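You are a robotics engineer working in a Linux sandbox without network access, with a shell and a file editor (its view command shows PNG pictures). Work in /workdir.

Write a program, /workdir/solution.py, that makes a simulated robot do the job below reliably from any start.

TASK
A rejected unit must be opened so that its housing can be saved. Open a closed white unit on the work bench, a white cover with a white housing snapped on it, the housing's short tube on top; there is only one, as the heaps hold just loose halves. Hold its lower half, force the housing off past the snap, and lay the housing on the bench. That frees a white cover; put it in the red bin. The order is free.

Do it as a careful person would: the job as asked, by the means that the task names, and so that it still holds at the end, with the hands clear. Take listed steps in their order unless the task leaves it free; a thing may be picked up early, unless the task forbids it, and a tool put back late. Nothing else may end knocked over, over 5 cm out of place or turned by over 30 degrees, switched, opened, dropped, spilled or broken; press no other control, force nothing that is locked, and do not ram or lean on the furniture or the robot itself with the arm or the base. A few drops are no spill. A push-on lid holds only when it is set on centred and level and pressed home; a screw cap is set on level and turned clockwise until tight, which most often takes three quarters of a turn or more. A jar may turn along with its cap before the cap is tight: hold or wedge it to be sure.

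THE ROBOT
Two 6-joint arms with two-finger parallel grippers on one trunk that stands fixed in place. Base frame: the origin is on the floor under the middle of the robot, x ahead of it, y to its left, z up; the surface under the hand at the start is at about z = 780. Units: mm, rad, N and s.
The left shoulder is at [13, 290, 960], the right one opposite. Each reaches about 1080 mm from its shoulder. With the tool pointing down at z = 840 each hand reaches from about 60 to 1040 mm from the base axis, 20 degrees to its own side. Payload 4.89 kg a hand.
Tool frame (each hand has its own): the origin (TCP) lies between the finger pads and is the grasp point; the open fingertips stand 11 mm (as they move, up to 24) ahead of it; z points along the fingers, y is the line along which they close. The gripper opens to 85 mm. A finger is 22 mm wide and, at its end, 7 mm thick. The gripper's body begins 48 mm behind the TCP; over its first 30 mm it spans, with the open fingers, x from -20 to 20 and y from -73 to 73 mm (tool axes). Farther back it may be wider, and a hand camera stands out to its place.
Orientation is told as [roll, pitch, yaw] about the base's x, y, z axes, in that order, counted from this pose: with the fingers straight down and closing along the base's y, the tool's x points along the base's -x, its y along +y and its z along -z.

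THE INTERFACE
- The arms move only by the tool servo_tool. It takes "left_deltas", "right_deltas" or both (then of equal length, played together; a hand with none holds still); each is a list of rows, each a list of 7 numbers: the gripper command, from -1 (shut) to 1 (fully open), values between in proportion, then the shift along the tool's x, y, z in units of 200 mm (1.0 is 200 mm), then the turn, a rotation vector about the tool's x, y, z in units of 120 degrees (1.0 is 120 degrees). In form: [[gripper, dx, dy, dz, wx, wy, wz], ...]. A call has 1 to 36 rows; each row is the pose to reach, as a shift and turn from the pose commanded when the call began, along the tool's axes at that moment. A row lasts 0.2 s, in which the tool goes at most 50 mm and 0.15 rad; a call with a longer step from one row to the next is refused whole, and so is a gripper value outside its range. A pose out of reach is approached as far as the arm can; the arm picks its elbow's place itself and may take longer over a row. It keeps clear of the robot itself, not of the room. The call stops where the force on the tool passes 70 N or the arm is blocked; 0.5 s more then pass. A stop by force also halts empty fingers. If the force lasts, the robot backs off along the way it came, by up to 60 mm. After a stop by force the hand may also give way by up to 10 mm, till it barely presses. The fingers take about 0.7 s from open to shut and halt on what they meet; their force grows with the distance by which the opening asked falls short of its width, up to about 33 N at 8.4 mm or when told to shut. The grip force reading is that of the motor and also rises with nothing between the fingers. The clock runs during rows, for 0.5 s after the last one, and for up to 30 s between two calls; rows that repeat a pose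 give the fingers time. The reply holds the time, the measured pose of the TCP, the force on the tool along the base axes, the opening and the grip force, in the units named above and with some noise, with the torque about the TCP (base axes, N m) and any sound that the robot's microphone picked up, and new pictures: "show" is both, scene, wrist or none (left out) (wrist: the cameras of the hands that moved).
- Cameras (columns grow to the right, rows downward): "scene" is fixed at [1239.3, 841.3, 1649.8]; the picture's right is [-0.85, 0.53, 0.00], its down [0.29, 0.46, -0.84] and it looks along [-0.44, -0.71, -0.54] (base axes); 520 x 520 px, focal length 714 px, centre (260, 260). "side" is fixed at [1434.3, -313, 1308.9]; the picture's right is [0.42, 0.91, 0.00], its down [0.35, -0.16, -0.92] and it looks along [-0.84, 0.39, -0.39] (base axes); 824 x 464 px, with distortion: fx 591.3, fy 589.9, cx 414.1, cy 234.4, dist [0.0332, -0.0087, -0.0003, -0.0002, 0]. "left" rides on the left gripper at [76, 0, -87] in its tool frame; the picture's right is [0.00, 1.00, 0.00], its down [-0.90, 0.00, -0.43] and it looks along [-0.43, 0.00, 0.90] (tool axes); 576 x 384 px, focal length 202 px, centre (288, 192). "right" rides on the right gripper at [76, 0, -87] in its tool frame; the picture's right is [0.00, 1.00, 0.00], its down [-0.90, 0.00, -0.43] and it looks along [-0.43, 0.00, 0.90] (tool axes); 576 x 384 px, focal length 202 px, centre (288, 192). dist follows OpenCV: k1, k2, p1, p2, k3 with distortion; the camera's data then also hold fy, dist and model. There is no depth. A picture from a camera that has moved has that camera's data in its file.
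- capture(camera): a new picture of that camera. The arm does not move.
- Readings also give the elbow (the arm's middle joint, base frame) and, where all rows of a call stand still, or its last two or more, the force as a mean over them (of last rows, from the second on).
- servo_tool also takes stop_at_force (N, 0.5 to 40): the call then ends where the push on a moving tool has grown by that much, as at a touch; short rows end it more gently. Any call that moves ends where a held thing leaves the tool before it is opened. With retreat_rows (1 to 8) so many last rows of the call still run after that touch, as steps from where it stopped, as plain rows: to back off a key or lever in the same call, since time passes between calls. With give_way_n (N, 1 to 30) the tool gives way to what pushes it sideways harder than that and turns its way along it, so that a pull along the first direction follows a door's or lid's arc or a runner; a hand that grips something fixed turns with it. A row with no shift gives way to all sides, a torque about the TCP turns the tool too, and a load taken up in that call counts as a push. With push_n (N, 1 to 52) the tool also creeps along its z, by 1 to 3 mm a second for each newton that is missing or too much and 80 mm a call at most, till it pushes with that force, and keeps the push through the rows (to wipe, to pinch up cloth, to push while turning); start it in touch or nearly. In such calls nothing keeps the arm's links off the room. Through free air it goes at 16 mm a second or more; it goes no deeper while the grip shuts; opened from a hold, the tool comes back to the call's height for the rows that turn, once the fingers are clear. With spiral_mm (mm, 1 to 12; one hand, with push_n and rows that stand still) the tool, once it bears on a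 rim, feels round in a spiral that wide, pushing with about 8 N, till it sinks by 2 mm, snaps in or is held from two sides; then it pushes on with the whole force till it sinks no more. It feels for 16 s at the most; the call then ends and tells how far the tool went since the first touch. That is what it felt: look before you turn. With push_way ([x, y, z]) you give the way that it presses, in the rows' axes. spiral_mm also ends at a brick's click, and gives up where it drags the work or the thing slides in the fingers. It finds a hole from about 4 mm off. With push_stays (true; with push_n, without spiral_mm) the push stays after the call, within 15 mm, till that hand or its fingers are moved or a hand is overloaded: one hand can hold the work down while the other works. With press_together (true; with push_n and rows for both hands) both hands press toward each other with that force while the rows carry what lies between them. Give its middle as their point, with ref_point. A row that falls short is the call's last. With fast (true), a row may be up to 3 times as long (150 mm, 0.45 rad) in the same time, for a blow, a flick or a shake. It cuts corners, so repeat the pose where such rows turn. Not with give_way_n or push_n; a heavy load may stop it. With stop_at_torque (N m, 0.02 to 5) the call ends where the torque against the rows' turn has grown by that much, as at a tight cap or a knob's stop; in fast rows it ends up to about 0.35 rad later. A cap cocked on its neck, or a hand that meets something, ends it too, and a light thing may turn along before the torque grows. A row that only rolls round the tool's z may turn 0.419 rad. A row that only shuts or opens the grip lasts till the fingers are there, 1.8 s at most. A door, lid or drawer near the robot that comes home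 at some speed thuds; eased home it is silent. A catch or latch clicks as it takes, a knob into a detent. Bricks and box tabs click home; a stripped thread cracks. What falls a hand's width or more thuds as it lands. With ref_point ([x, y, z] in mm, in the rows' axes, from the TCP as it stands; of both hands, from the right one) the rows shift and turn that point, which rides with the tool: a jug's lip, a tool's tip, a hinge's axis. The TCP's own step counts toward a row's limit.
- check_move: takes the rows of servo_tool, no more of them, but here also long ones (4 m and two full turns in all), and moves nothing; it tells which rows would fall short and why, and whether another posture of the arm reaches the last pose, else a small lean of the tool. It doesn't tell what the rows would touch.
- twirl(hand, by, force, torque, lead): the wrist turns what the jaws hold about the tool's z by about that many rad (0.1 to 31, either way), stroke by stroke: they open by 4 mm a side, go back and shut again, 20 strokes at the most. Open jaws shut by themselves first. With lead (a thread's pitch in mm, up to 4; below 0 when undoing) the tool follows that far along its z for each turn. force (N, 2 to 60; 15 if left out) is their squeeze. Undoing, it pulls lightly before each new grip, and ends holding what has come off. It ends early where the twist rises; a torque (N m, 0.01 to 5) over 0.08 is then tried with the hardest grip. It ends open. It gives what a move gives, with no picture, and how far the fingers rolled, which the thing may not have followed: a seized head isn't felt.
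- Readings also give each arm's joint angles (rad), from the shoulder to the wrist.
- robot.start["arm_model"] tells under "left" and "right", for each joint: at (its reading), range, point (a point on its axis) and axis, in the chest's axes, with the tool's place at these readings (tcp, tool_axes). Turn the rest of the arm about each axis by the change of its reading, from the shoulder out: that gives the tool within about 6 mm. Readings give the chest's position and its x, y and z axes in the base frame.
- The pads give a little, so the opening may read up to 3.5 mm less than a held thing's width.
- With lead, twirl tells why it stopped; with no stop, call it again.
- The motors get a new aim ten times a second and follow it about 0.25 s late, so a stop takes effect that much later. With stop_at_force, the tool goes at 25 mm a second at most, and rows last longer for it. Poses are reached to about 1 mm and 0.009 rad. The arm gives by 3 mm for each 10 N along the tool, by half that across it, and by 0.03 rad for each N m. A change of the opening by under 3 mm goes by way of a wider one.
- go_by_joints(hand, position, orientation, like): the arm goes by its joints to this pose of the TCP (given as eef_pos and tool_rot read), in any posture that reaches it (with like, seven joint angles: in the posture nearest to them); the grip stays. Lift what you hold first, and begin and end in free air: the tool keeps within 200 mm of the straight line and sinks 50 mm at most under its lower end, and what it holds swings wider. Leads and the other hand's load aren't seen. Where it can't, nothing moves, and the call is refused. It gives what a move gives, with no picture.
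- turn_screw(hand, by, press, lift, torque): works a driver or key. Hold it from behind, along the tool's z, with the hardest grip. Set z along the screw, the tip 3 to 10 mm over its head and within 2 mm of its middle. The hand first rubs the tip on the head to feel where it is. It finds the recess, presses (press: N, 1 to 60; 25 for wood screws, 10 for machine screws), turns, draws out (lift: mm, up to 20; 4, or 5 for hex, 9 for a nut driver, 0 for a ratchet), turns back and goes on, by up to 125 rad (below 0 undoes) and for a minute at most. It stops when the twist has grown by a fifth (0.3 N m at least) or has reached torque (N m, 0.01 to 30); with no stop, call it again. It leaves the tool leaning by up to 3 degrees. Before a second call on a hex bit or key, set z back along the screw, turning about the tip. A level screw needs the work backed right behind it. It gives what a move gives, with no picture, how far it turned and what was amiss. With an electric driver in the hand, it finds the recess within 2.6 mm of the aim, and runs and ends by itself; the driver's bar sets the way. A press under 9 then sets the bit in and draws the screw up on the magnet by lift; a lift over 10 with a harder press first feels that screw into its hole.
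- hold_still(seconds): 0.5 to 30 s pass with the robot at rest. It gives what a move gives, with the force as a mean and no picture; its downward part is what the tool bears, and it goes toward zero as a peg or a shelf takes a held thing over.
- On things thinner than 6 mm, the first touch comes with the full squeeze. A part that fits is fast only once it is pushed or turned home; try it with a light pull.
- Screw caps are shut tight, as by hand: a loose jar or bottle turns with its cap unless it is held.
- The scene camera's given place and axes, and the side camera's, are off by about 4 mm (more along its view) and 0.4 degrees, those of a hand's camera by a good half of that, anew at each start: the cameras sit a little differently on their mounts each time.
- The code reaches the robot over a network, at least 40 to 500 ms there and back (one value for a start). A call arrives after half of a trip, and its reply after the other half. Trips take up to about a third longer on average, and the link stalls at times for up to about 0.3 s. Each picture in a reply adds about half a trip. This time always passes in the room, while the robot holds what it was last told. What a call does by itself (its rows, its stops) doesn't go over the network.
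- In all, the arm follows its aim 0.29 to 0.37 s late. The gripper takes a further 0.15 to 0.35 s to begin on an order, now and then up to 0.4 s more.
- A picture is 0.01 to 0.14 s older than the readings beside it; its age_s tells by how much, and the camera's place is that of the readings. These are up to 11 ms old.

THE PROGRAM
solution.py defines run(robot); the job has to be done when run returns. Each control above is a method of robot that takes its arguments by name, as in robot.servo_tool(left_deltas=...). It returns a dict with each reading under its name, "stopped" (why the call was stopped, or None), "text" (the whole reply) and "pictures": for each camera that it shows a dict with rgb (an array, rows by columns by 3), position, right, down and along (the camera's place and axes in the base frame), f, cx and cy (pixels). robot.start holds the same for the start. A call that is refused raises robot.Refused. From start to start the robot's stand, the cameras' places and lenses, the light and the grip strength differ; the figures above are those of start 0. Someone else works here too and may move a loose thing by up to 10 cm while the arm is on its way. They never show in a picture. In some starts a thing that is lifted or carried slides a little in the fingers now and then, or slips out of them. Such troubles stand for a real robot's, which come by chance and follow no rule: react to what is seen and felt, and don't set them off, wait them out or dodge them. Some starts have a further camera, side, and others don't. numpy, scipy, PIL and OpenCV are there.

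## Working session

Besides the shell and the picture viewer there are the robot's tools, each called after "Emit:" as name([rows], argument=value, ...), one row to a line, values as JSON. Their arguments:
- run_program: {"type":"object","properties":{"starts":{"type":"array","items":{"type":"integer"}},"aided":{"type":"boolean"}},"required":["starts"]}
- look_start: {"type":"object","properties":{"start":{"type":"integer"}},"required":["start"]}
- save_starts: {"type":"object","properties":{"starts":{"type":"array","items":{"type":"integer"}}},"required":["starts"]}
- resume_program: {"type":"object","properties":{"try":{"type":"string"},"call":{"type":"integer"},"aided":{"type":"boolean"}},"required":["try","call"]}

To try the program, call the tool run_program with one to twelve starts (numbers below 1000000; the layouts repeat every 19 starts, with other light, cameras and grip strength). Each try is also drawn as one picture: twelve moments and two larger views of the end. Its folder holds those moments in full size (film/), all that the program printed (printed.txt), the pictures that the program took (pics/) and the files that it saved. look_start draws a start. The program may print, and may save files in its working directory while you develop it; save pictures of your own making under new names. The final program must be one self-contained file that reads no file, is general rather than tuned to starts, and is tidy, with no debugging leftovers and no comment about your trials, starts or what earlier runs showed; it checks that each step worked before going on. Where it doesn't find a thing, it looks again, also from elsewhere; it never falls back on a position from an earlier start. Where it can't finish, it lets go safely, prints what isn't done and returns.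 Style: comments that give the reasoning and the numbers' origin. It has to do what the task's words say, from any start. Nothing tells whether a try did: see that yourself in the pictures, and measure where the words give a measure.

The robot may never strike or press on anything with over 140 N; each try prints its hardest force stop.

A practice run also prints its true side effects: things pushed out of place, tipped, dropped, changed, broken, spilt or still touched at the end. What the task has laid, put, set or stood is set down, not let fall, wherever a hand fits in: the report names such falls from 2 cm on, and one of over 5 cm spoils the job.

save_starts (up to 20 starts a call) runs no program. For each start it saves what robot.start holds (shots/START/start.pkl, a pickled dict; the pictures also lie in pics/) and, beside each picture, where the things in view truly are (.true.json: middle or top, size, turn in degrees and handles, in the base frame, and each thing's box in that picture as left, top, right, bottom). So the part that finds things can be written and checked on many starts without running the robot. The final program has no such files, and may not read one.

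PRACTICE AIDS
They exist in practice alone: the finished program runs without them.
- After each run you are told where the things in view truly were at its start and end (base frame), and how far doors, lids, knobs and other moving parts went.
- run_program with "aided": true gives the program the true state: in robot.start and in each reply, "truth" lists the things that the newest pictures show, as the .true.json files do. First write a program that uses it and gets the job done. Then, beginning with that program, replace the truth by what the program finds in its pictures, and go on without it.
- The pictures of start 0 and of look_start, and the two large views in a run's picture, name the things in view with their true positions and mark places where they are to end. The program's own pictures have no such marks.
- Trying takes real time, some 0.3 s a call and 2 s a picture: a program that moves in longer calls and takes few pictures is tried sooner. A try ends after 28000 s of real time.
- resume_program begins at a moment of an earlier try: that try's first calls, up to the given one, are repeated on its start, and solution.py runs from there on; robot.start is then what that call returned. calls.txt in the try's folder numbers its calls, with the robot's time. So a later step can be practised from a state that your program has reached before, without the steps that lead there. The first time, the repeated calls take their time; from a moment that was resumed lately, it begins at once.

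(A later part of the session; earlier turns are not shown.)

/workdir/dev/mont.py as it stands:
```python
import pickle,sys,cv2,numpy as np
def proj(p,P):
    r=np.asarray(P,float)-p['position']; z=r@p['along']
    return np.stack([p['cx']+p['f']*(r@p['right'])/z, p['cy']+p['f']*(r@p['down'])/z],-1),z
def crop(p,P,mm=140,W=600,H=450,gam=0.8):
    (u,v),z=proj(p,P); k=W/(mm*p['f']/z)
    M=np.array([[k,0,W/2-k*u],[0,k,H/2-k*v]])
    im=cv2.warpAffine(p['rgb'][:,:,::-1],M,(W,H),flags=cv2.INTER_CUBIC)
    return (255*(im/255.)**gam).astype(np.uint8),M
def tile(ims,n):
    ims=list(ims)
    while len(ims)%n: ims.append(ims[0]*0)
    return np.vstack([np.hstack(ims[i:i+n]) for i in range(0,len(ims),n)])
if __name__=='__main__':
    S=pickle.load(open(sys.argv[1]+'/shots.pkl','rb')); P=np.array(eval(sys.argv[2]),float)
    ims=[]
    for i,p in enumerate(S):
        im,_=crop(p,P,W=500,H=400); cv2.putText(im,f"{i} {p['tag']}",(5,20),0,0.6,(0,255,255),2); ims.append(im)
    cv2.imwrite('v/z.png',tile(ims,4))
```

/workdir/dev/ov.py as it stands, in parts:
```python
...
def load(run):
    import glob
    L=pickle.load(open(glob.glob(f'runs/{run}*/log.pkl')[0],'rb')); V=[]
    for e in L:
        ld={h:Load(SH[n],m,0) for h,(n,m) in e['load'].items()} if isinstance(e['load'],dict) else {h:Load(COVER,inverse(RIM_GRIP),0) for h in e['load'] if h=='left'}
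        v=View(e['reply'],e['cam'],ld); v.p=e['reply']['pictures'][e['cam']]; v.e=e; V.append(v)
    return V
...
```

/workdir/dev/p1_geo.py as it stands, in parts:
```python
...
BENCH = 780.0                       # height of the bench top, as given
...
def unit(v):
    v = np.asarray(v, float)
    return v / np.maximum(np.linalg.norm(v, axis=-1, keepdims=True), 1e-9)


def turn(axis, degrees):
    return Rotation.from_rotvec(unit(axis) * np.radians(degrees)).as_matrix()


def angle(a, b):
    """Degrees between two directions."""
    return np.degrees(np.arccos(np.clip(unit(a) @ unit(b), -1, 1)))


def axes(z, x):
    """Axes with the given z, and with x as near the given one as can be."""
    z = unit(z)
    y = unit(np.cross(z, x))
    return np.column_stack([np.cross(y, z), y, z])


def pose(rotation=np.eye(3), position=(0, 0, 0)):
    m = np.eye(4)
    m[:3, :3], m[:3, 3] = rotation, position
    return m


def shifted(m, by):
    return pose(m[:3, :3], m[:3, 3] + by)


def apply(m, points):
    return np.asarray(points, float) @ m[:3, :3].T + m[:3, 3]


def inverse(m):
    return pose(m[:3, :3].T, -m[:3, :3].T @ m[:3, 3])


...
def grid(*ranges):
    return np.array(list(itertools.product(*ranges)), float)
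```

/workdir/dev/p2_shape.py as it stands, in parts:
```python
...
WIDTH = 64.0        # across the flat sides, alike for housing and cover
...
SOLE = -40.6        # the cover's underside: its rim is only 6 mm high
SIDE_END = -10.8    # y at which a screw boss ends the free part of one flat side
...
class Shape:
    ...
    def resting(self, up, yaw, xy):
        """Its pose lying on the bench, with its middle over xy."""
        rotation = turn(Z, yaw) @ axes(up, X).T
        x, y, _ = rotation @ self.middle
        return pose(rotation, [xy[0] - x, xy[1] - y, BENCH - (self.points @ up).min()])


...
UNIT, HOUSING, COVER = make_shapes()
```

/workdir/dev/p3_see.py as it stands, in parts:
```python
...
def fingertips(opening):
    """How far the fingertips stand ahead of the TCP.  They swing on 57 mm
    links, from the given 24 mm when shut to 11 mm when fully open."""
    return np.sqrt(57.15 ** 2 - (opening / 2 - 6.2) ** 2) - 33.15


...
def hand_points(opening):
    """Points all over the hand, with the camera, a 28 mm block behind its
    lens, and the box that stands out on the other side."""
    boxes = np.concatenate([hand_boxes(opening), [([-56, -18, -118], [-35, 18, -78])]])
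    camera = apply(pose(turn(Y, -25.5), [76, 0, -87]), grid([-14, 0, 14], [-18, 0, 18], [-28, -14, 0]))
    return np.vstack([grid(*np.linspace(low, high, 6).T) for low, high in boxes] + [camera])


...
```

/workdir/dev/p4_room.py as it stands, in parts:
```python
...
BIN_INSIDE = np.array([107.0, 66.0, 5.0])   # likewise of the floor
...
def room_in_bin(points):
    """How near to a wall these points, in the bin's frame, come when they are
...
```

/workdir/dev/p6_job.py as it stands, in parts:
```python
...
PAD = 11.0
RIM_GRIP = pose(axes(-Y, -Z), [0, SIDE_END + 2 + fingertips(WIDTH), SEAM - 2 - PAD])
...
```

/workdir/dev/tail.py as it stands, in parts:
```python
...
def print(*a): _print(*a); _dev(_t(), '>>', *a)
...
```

View /workdir/runs/011_start2/film.png

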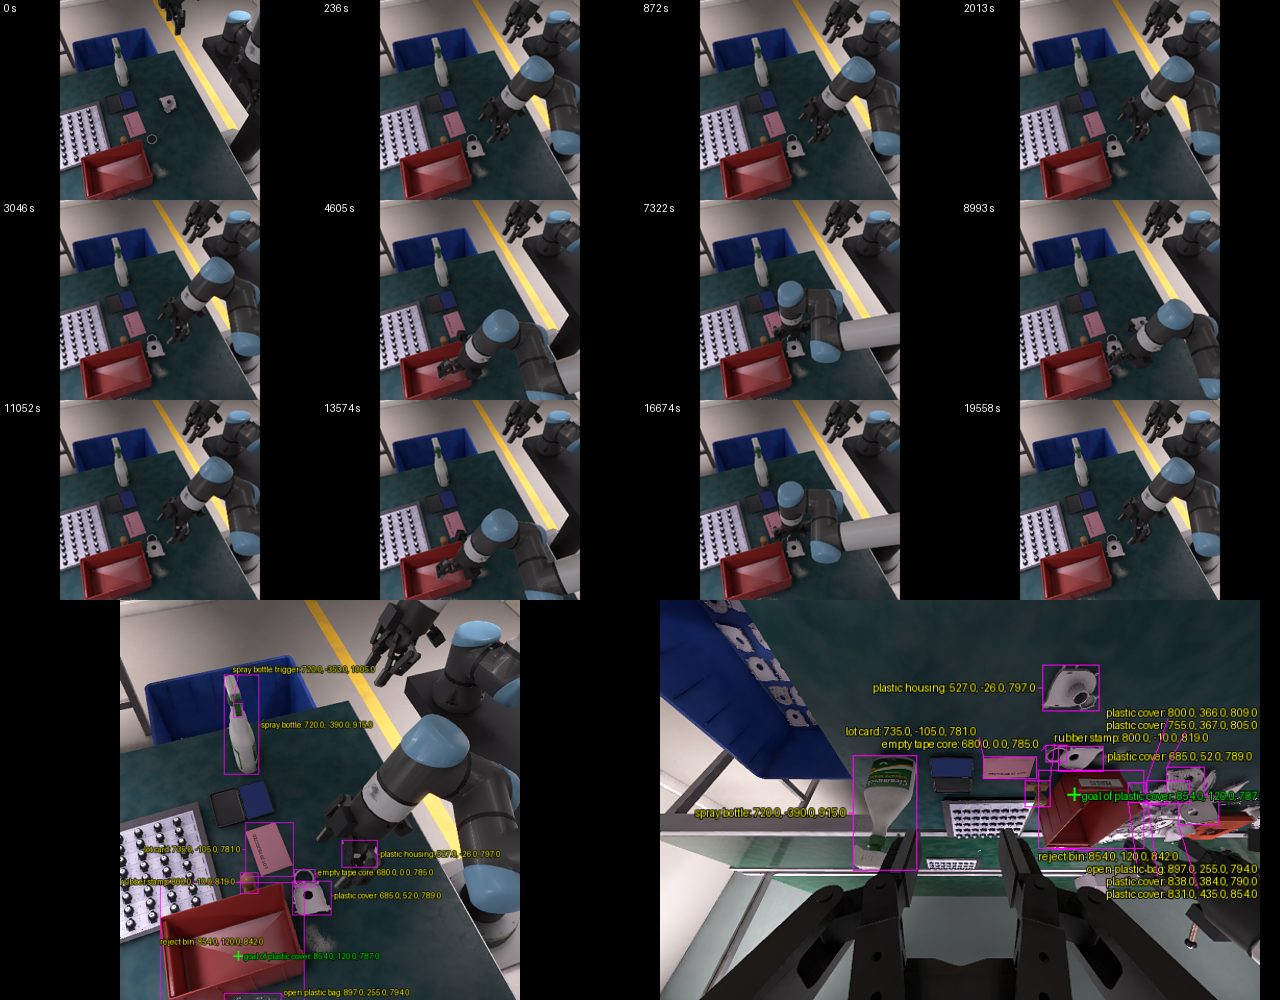

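```bash
cd /workdir; cat > dev/t9.py <<'E'
import sys,pickle,time
exec(open('dev/ov.py').read().split("if __name__")[0])
AM=pickle.load(open('shots/0/start.pkl','rb'))['arm_model']['left']
idx=[0,1,3,4,5,6]
def fk(q):
    M=np.eye(4)
    for i,qi in zip(idx,q):
        R=Rotation.from_rotvec(np.array(AM['axis'][i])*(qi-AM['at'][i])).as_matrix(); p=np.array(AM['point'][i])
        M=M@pose(R,p-R@p)
    return shifted(M@pose(np.array(AM['tool_axes']).T,AM['tcp']),[0,0,960])
lo,hi=np.array(AM['range'])[idx].T
def ik(T):
    best=None
    for w in (-2,0,2):
        q0=np.array([0.6,0.8,1.0,1.3,1.57,w])
        def f(q):
            M=fk(q); return np.r_[M[:3,3]-T[:3,3],200*Rotation.from_matrix(M[:3,:3].T@T[:3,:3]).as_rotvec()]
        r=optimize.least_squares(f,q0,bounds=(lo,hi))
        if best is None or r.cost<best.cost: best=r
        if best.cost<0.5: break
    return np.sqrt(2*best.cost),best.x
def flat(up,lean=0):
    at=COVER.resting(up,0,[0,0])
    x,y,_=apply(at,[0,SIDE_END+PAD+2,SOLE])
    g=pose(axes(-Z,at[:3,1]),[x,y,BENCH+1+fingertips(WIDTH)])
    return inverse(g)@at
if __name__=='__main__':
  for nm,ih in (('rim',inverse(RIM_GRIP)),('pins',flat(COVER.rests[0])),('back',flat(COVER.rests[1]))):
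    cover=apply(ih,COVER.points[::5]); hand=hand_points(WIDTH+12); points=np.vstack([hand,cover])
    print(nm)
    for side in (-1,1):
      for forward in (0,10,20,30,40,50):
        row=[]
        for aside in (0,10,15,20,25,30,40):
            tool=pose(turn(Y,-forward)@turn(X,side*aside)@axes(-Z,side*Y))
            tool[2,3]=BIN_INSIDE[2]-apply(tool,cover)[:,2].min()
            placed=apply(tool,points)
            fl=apply(tool,hand)[:,2].min()-BIN_INSIDE[2]
            r=[max(room_in_bin(placed+s+[0,0,h]) for s in grid(range(-40,31,10),range(-36,37,3),[0])) for h in (0,12)]
            row.append('%3.0f/%3.0f(%3.0f)'%(*r,fl))
        print(side,forward,' '.join(row))
E
python dev/t9.py
```

```text
rim
-1 0  19/ 31( 43)  23/ 24( 43)  18/ 19( 42)  13/ 15( 41)   9/ 10( 40)   3/  5( 38) -12/ -6( 34)
-1 10  19/ 28( 40)  22/ 24( 40)  19/ 19( 39)  13/ 16( 38)   9/ 10( 37)   3/  6( 35) -12/ -6( 31)
-1 20  18/ 27( 36)  18/ 24( 35)  18/ 19( 35)  13/ 14( 34)   7/ 10( 32)   3/  4( 31) -12/ -6( 27)
-1 30  10/ 19( 30)  18/ 18( 30)  16/ 19( 29)  11/ 13( 28)   6/  9( 27)  -1/  3( 25) -17/-11( 22)
-1 40  -1/ 11( 25)  11/ 18( 24)  14/ 16( 23)   9/ 11( 23)   1/  7( 22)  -5/ -1( 20) -17/-14( 17)
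-1 50  -8/ -3( 17)  -6/  6( 17)  -2/ 10( 17)   1/  9( 16)   1/  1( 15)  -7/ -5( 14) -24/-17( 12)
1 0  19/ 31( 43)  23/ 24( 43)  18/ 19( 42)  13/ 15( 41)   9/ 10( 40)   3/  5( 38) -12/ -6( 34)
1 10  13/ 23( 32)  18/ 23( 31)  18/ 19( 31)  11/ 14( 30)   7/  9( 29)  -1/  4( 27) -17/-11( 24)
1 20   7/ 19( 25)  18/ 18( 25)  16/ 18( 24)  11/ 13( 23)   5/  8( 22)  -1/  3( 21) -17/-12( 18)
1 30   1/ 13( 21)  14/ 18( 21)  16/ 17( 20)  10/ 11( 19)   3/  7( 18)  -5/  0( 17) -17/-13( 14)
1 40  -8/  3( 17)   3/ 13( 16)   8/ 13( 16)   9/ 10( 15)   1/  5( 14)  -5/ -3( 13) -17/-17( 11)
1 50 -11/ -8( 11)  -8/  0( 11)  -8/  4( 10)  -5/  7( 10)  -3/  1(  9)  -7/ -6(  8) -24/-21(  6)
pins
-1 0  -8/ -6(  3)   1/ 13(  6)   7/ 10(  8)   3/  5( 10)  -2/  1( 12)  -5/ -2( 14) -17/-15( 17)
-1 10  -9/ -8( -3)  -1/ 11(  1)   7/ 10(  3)   3/  5(  5)  -2/  1(  7)  -5/ -2(  9) -17/-16( 12)
-1 20 -11/ -8( -7)  -7/  5( -4)   1/  7( -2)   3/  4( -0)  -2/  1(  1)  -5/ -5(  3) -17/-17(  8)
-1 30 -11/ -8(-10)  -8/ -4( -9)  -8/  4( -8)  -1/  3( -6)  -2/ -2( -3)  -5/ -5( -0) -17/-17(  6)
-1 40 -14/-11(-12) -11/ -8(-12) -10/ -6(-10)  -9/  1( -7)  -5/ -2( -5)  -7/ -5( -2) -24/-17(  3)
-1 50 -14/-14(-15) -13/-11(-14) -12/-10(-11) -10/ -9( -9) -13/ -6( -7) -17/ -7( -5) -27/-24( -1)
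1 0  -8/ -6(  3)   1/ 13(  6)   7/ 10(  8)   3/  5( 10)  -2/  1( 12)  -5/ -2( 14) -17/-15( 17)
1 10  -8/ -8( -2)  -6/  6( -4)   3/  7( -1)   3/  4(  1)  -2/  1(  3)  -5/ -4(  5) -17/-17(  9)
1 20 -11/ -8( -6)  -7/  2( -8)  -2/  7( -6)   3/  4( -4)  -2/ -2( -2)  -5/ -5(  0) -17/-17(  4)
1 30 -11/ -8(-10)  -8/ -6(-11) -10/  2(-10)  -3/  3( -8)  -2/ -2( -6)  -5/ -5( -4) -18/-17( -1)
1 40 -14/-11(-14) -11/ -8(-15) -10/ -9(-13)  -9/ -3(-12)  -8/ -2(-10)  -7/ -7( -8) -24/-21( -5)
1 50 -14/-14(-18) -13/-12(-19) -13/-10(-17) -12/ -9(-16) -13/ -9(-15) -19/-13(-13) -36/-24( -9)
back
-1 0  -8/ -6(  4)   5/ 12( 10)   7/  9( 14)   3/  5( 17)  -1/  2( 20)  -4/ -2( 23) -16/-10( 28)
-1 10  -8/ -4(  2)   3/ 12(  6)   7/  8(  8)   3/  5( 10)  -1/  1( 12)  -5/ -2( 14) -17/-12( 19)
-1 20  -8/ -5(  0)   1/ 12(  3)   7/  8(  5)   3/  5(  7)  -2/  1(  9)  -5/ -4( 11) -17/-13( 14)
-1 30 -11/ -8( -2)  -5/  7(  1)   3/  7(  3)   2/  3(  5)  -2/ -1(  6)  -5/ -4(  8) -17/-17( 11)
-1 40 -11/ -8( -3)  -8/ -2( -1)  -7/  5(  1)  -1/  2(  3)  -2/ -2(  4)  -6/ -5(  5) -19/-17(  8)
-1 50 -14/-11( -6) -11/ -8( -4) -10/ -8( -2)  -9/ -3( -1)  -8/ -2(  1) -11/ -7(  2) -24/-23(  4)
1 0  -8/ -6(  4)   5/ 12( 10)   7/  9( 14)   3/  5( 17)  -1/  2( 20)  -4/ -2( 23) -16/-10( 28)
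1 10  -8/ -4(  2)   5/ 13(  8)   7/  9( 11)   3/  5( 14)  -1/  3( 17)  -4/ -2( 20) -15/ -9( 25)
1 20  -8/ -5(  0)   3/ 12(  6)   7/  8(  9)   3/  5( 11)  -1/  1( 14)  -4/ -2( 16) -17/-11( 21)
1 30 -11/ -8( -1)  -2/ 10(  4)   5/  8(  6)   2/  5(  9)  -2/  1( 11)  -5/ -3( 13) -17/-12( 17)
1 40 -11/ -8( -3)  -8/  0(  2)  -4/  6(  4)   2/  3(  6)  -2/ -1(  8)  -5/ -5( 10) -17/-17( 13)
1 50 -14/-11( -6) -11/ -8( -2) -10/ -6(  0)  -9/ -1(  2)  -8/ -2(  4)  -7/ -7(  5) -24/-19(  8)
```

```bash
cd /workdir; sed -n 58,75p runs/011_start2/dev.txt | cut -c1-160; grep find_bin runs/011_start2/dev.txt | awk 'NR>22' | awk 'NR%4==3' | head -24;  grep find_bin runs/011_start2/dev.txt | tail -5; awk '$1>=118 && $1<=175' runs/011_start2/calls.txt | tr '\n' ';'
```

```text
191.1 find_bin v[27] [853.6 115.8] 2.0
197.4 find_bin v[28] [844.8 113.3] -0.6
197.4 white_in_bin 2096
199.7 find_bin v[29] [847.7 113.8] -0.7
199.7 white_in_bin 720
201.9 find_bin v[30] [849.1 115. ] 0.1
201.9 white_in_bin 604
207.2 search cover v[31] 0.63 [682.4  41.2 828.6] n[-9.8 -5.7 99.4] u[-99.3   7.4  -9.4]
207.2 search housing v[31] 0.28 [671.9  45.8 815.1] n[-18.2   1.9  98.3] u[-98.1   6.2 -18.3]
216.1 search cover v[32] 0.66 [683.1  40.9 831. ] n[ -1.7  -2.5 100. ] u[-99.8   6.5  -1.5]
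216.1 drag_clear [683.1  40.9 831. ] -> [721.7  92.8 886.9]
216.1 find_bin v[33] [859.7 120.3] 4.9
222.3 find_bin v[34] [848.4 115.7] -0.1
222.3 white_in_bin 2112
224.6 find_bin v[35] [851.2 115.9] -0.2
224.6 white_in_bin 748
226.8 find_bin v[36] [854.  117.8] -0.2
226.8 white_in_bin 372
263.1 find_bin v[45] [860.2 119.3] 4.3
286.8 find_bin v[51] [857.8 144.3] 56.1
317.0 find_bin v[57] [849.8 117.1] 0.1
341.4 find_bin v[63] [849.4 117.1] -0.2
364.9 find_bin v[69] [848.6 116.9] -0.9
388.5 find_bin v[75] [849.5 117.3] -0.5
412.1 find_bin v[81] [848.2 117.2] -0.5
435.5 find_bin v[87] [849.9 116.9] -0.9
459.1 find_bin v[93] [850.1 117.2] -0.4
483.2 find_bin v[99] [848.3 117.4] -0.6
508.0 find_bin v[105] [852.6 114.4] -0.9
533.0 find_bin v[111] [852.2 117.7] -0.7
556.5 find_bin v[117] [851.9 117.9] -1.4
580.1 find_bin v[123] [851.5 117.3] -1.0
603.9 find_bin v[129] [851.6 117.5] -1.1
627.5 find_bin v[135] [851.7 117.6] -0.8
651.1 find_bin v[141] [852.3 117.6] -0.9
675.6 find_bin v[147] [852.1 117.3] -0.8
699.2 find_bin v[153] [851.2 117.8] -0.7
722.8 find_bin v[159] [852.  117.7] -1.4
746.4 find_bin v[165] [852.  117.4] -1.1
769.9 find_bin v[171] [851.2 117.4] -1.2
793.3 find_bin v[177] [852.7 117.3] -1.0
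817.2 find_bin v[183] [851.7 117.8] -1.2
19503.6 find_bin v[4853] [853.3 120.5] -0.9
19542.3 find_bin v[4856] [856.6 122.8] 0.7
19548.3 find_bin v[4857] [848.3 118.7] -1.4
19550.4 find_bin v[4858] [851.9 118.8] -1.3
19552.6 find_bin v[4859] [853.6 119.9] -0.9
118 179.3 s servo_tool;119 180.8 s servo_tool;120 180.9 s capture;121 182.9 s servo_tool;122 183.7 s check_move;123 186.2 s servo_tool;124 186.3 s capture;125 188.1 s check_move;126 189.2 s servo_tool;127 191.1 s servo_tool;128 191.2 s capture;129 193.4 s servo_tool;130 195.6 s servo_tool;131 195.7 s check_move;132 197.4 s servo_tool;133 197.5 s capture;134 198.2 s check_move;135 199.7 s servo_tool;136 199.8 s capture;137 200.4 s check_move;138 201.9 s servo_tool;139 202.0 s capture;140 203.7 s servo_tool;141 207.2 s servo_tool;142 207.3 s capture;143 211.4 s servo_tool;144 211.5 s check_move;145 216.1 s servo_tool;146 216.2 s capture;147 216.4 s check_move;148 216.5 s capture;149 218.8 s servo_tool;150 220.3 s servo_tool;151 220.4 s check_move;152 222.3 s servo_tool;153 222.4 s capture;154 223.1 s check_move;155 224.6 s servo_tool;156 224.7 s capture;157 225.3 s check_move;158 226.8 s servo_tool;159 226.9 s capture;160 228.5 s servo_tool;161 232.3 s servo_tool;162 232.3 s capture;163 236.0 s servo_tool;164 236.1 s check_move;165 239.8 s servo_tool;166 239.9 s capture;167 240.2 s check_move;168 240.3 s capture;169 242.5 s servo_tool;170 243.8 s servo_tool;171 243.9 s check_move;172 245.9 s servo_tool;173 245.9 s capture;174 246.6 s check_move;175 248.2 s servo_tool;
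```

```bash
cd /workdir; cat > dev/t10.py <<'E'
exec(open('dev/t9.py').read().split("if __name__=='__main__'")[0])
def leaning(up,lean,cam=1):
    at=COVER.resting(up,0,[0,0])
    ty=unit(at[:3,1]*[1,1,0]); l=np.radians(lean)
    R=axes(-Z*np.cos(l)-ty*np.sin(l),cam*ty)
    # lower corner of the tip 1 mm over the bench
    x,y,_=apply(at,[0,SIDE_END+PAD+2,SOLE])
    tip=np.array([x,y,BENCH+1+PAD*abs(np.sin(l))])
    g=pose(R,tip-fingertips(WIDTH)*R[:,2])
    return inverse(g)@at
for lean,cam in ((0,1),(15,1),(25,1),(35,1),(45,1),(-30,-1),(30,-1),(45,-1)):
  for nm,up in (('pins',COVER.rests[0]),('back',COVER.rests[1])):
    ih=leaning(up,lean,cam)
    cover=apply(ih,COVER.points[::5]); hand=hand_points(WIDTH+12); points=np.vstack([hand,cover])
    row=[]
    for forward in (10,20,30,40,50):
      for h in (0,12):
        best=(-99,)
        for side in (1,-1):
          for aside in (0,5,10,15,20,25):
            tool=pose(turn(Y,-forward)@turn(X,side*aside)@axes(-Z,side*Y))
            tool[2,3]=BIN_INSIDE[2]-min(apply(tool,cover)[:,2].min()-h,apply(tool,hand)[:,2].min())
            placed=apply(tool,points)
            r=max(room_in_bin(placed+s) for s in grid(range(-20,11,15),range(-36,37,3),[0]))
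            best=max(best,(r,aside,side))
        row.append('%3.0f(%2d,%2d)'%best+('' if h==0 else ' |'))
    print(lean,cam,nm,' '.join(row))
E
python dev/t10.py
```

```text
0 1 pins   7(15,-1)  11(10,-1) |   4(15, 1)   7(15, 1) |   3(20, 1)   4(15,-1) |  -2(25, 1)   1(20,-1) |  -8(25, 1)  -6(25,-1) |
0 1 back   7(15, 1)  13(10, 1) |   7(15, 1)  12(10, 1) |   5(15, 1)  10(10, 1) |   2(20, 1)   6(15, 1) |  -8(25, 1)  -1(20, 1) |
15 1 pins  10(10,-1)  16(10,-1) |  10(15,-1)  14(10,-1) |   4(15,-1)  10(15, 1) |   1(25,-1)   6(15,-1) |  -8(25, 1)   1(25,-1) |
15 1 back  13(10, 1)  18( 5, 1) |  13(10, 1)  18( 5, 1) |  10(10, 1)  13(10, 1) |   6(15, 1)  11(10, 1) |  -2(25, 1)   3(20, 1) |
25 1 pins  15(10,-1)  18( 5,-1) |  11(15,-1)  16(10, 1) |  10(15,-1)  15(10,-1) |   6(20,-1)  10(15,-1) |  -3(25,-1)   4(20,-1) |
25 1 back  18( 5, 1)  19( 0, 1) |  16( 5, 1)  18( 5, 1) |  14(10, 1)  18( 5, 1) |   8(15, 1)  14(10, 1) |   0(20, 1)   8(15, 1) |
35 1 pins  17(10, 1)  18( 5,-1) |  17(10,-1)  18( 5,-1) |  12(10,-1)  17(10,-1) |   8(15,-1)  13(10,-1) |   1(25,-1)   6(20,-1) |
35 1 back  18( 5, 1)  26( 0, 1) |  18( 5, 1)  22( 0, 1) |  16(10, 1)  18( 5, 1) |  11(10, 1)  16( 5, 1) |   4(20, 1)  10(15, 1) |
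45 1 pins  18(10, 1)  21( 5,-1) |  18(10,-1)  20(10,-1) |  17(10,-1)  18(10,-1) |  12(15,-1)  17(10,-1) |   2(20,-1)   9(15,-1) |
45 1 back  21( 0, 1)  29( 5, 1) |  19( 0, 1)  28( 0, 1) |  18( 5, 1)  20( 0, 1) |  15(10, 1)  16( 5, 1) |   6(20, 1)  10(15, 1) |
-30 -1 pins  10(10, 1)  14( 5, 1) |   7(15, 1)  12(10, 1) |   3(15, 1)   9(10, 1) |  -2(25, 1)   3(15, 1) |  -8(25, 1)  -4(25, 1) |
-30 -1 back   7( 5, 1)  10( 0, 1) |   6(10, 1)   9( 5, 1) |   2(10, 1)   7( 5, 1) |  -3(20, 1)   2(10,-1) |  -8(25, 1)  -6(20,-1) |
30 -1 pins   6( 5, 1)  12( 0, 1) |   1(10, 1)   8( 0, 1) |  -5(15, 1)   4( 5, 1) |  -8( 5, 1)  -3(10, 1) | -10(15, 1)  -8( 5, 1) |
30 -1 back  13( 0,-1)  22( 0,-1) |  11( 5,-1)  19( 0,-1) |   6( 5,-1)  15( 0,-1) |  -2(10,-1)   8( 5,-1) |  -9(10,-1)  -4(15,-1) |
45 -1 pins  10( 0, 1)  19( 0, 1) |   9( 5, 1)  16( 0, 1) |   4( 5, 1)  13( 0, 1) |  -4(15, 1)   6( 5, 1) |  -9(20, 1)  -5(15, 1) |
45 -1 back  21( 0,-1)  28( 0,-1) |  19( 0,-1)  28( 0,-1) |  15( 5,-1)  20( 0,-1) |   7(10,-1)  15( 5,-1) |  -6(20,-1)   4(10,-1) |
```

```bash
cd /workdir; cat > dev/t11.py <<'E'
exec(open('dev/t9.py').read().split("if __name__=='__main__'")[0])
# largest tcp x in reach, at y, z for leans
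for y in (115,40,190):
 for side in (1,-1):
  for aside in (0,10,20):
    row=[]
    for forward in (0,10,20,30,40):
        R=turn(Y,-forward)@turn(X,side*aside)@axes(-Z,side*Y)
        a,b=700,1300
        for _ in range(7):
            m=(a+b)/2
            e,q=ik(pose(R,[m,y,900]))
            if e<1 and q[2]>0.15: a=m
            else: b=m
        row.append(int(a))
    print(y,side,aside,(100*R[:,2]).round(),row)
E
python dev/t11.py
```

```text
115 1 0 [ 64.   0. -77.] [910, 953, 995, 1032, 1060]
115 1 10 [ 63.  17. -75.] [892, 939, 981, 1014, 1042]
115 1 20 [ 60.  34. -72.] [873, 920, 962, 995, 1023]
115 -1 0 [ 64.   0. -77.] [910, 953, 995, 1032, 1060]
115 -1 10 [ 63. -17. -75.] [925, 967, 1009, 1042, 1070]
115 -1 20 [ 60. -34. -72.] [939, 981, 1018, 1046, 1075]
40 1 0 [ 64.   0. -77.] [878, 925, 967, 1000, 1028]
40 1 10 [ 63.  17. -75.] [854, 901, 943, 981, 1009]
40 1 20 [ 60.  34. -72.] [831, 878, 920, 957, 985]
40 -1 0 [ 64.   0. -77.] [878, 925, 967, 1000, 1028]
40 -1 10 [ 63. -17. -75.] [896, 943, 981, 1014, 1042]
40 -1 20 [ 60. -34. -72.] [915, 957, 995, 1023, 1051]
190 1 0 [ 64.   0. -77.] [929, 976, 1018, 1056, 1084]
190 1 10 [ 63.  17. -75.] [920, 967, 1004, 1042, 1070]
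190 1 20 [ 60.  34. -72.] [906, 953, 990, 1023, 1051]
190 -1 0 [ 64.   0. -77.] [929, 976, 1018, 1056, 1084]
190 -1 10 [ 63. -17. -75.] [943, 985, 1028, 1060, 1089]
190 -1 20 [ 60. -34. -72.] [953, 995, 1032, 1065, 1089]
```

```bash
cd /workdir; cp dev/p6_job.py dev/p6_old.py; cp dev/p4_room.py dev/p4_old.py; cat > dev/t12.py <<'E'
exec(open('dev/ov.py').read().split("if __name__")[0])
from scipy.spatial import ConvexHull
for S in (UNIT,HOUSING,COVER):
    k,j,i=np.nonzero(S.solid); P=np.c_[i,j,k]*S.CELL+S.CORNER
    # shell-weighted centre
    er=ndimage.binary_erosion(S.solid,iterations=3); k,j,i=np.nonzero(S.solid.astype(bool)&~er); c=(np.c_[i,j,k]*S.CELL+S.CORNER).mean(0)
    H=S.points[ConvexHull(S.points).vertices]-c
    rng=np.random.default_rng(0); U=unit(rng.normal(size=(1500,3)))
    for it in range(600):
        low=H[(U@H.T).argmin(1)]
        g=-low-(-(low*U).sum(1))[:,None]*U
        U=unit(U-0.02*(1-it/620)*unit(g))
    groups=[]
    for u in U:
        for g in groups:
            if angle(g[0],u)<8: g.append(u); break
        else: groups.append([u])
    print(S.name,c)
    for g in sorted(groups,key=len,reverse=True)[:7]:
        u=unit(np.mean(g,0)); print('  ',u.round(3).tolist(),len(g)/15,'h',round(-(H@u).min(),1))
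E
python dev/t12.py
```

```text
unit [  2.31  -4.24 -29.13]
   [-0.123, -0.143, 0.982] 43.46666666666667 h 22.1
   [-0.695, 0.092, -0.713] 16.666666666666668 h 27.4
   [0.069, 0.607, -0.791] 12.2 h 28.1
   [0.783, -0.111, -0.612] 10.666666666666666 h 29.8
   [0.487, -0.593, -0.641] 4.8 h 31.7
   [-0.0, 0.0, -1.0] 3.2 h 29.1
   [0.761, -0.161, 0.628] 2.7333333333333334 h 34.5
housing [  2.49  -4.36 -26.35]
   [0.0, -0.0, 1.0] 44.2 h 8.1
   [0.069, 0.607, -0.792] 14.6 h 25.9
   [-0.695, 0.092, -0.713] 14.6 h 25.3
   [0.781, -0.095, -0.617] 10.4 h 28.3
   [0.0, 0.0, -1.0] 6.133333333333334 h 26.4
   [0.487, -0.593, -0.641] 4.8 h 30.1
   [-0.999, -0.035, -0.0] 2.2 h 34.4
cover [  0.7   -8.32 -37.52]
   [-0.123, -0.143, 0.982] 52.4 h 14.6
   [0.0, -0.0, -1.0] 46.6 h 3.1
   [-0.308, -0.951, 0.0] 0.6 h 39.7
   [0.133, -0.991, -0.0] 0.26666666666666666 h 40.3
   [-0.963, -0.119, 0.243] 0.06666666666666667 h 32.3
   [-0.345, -0.042, -0.938] 0.06666666666666667 h 14.5
```

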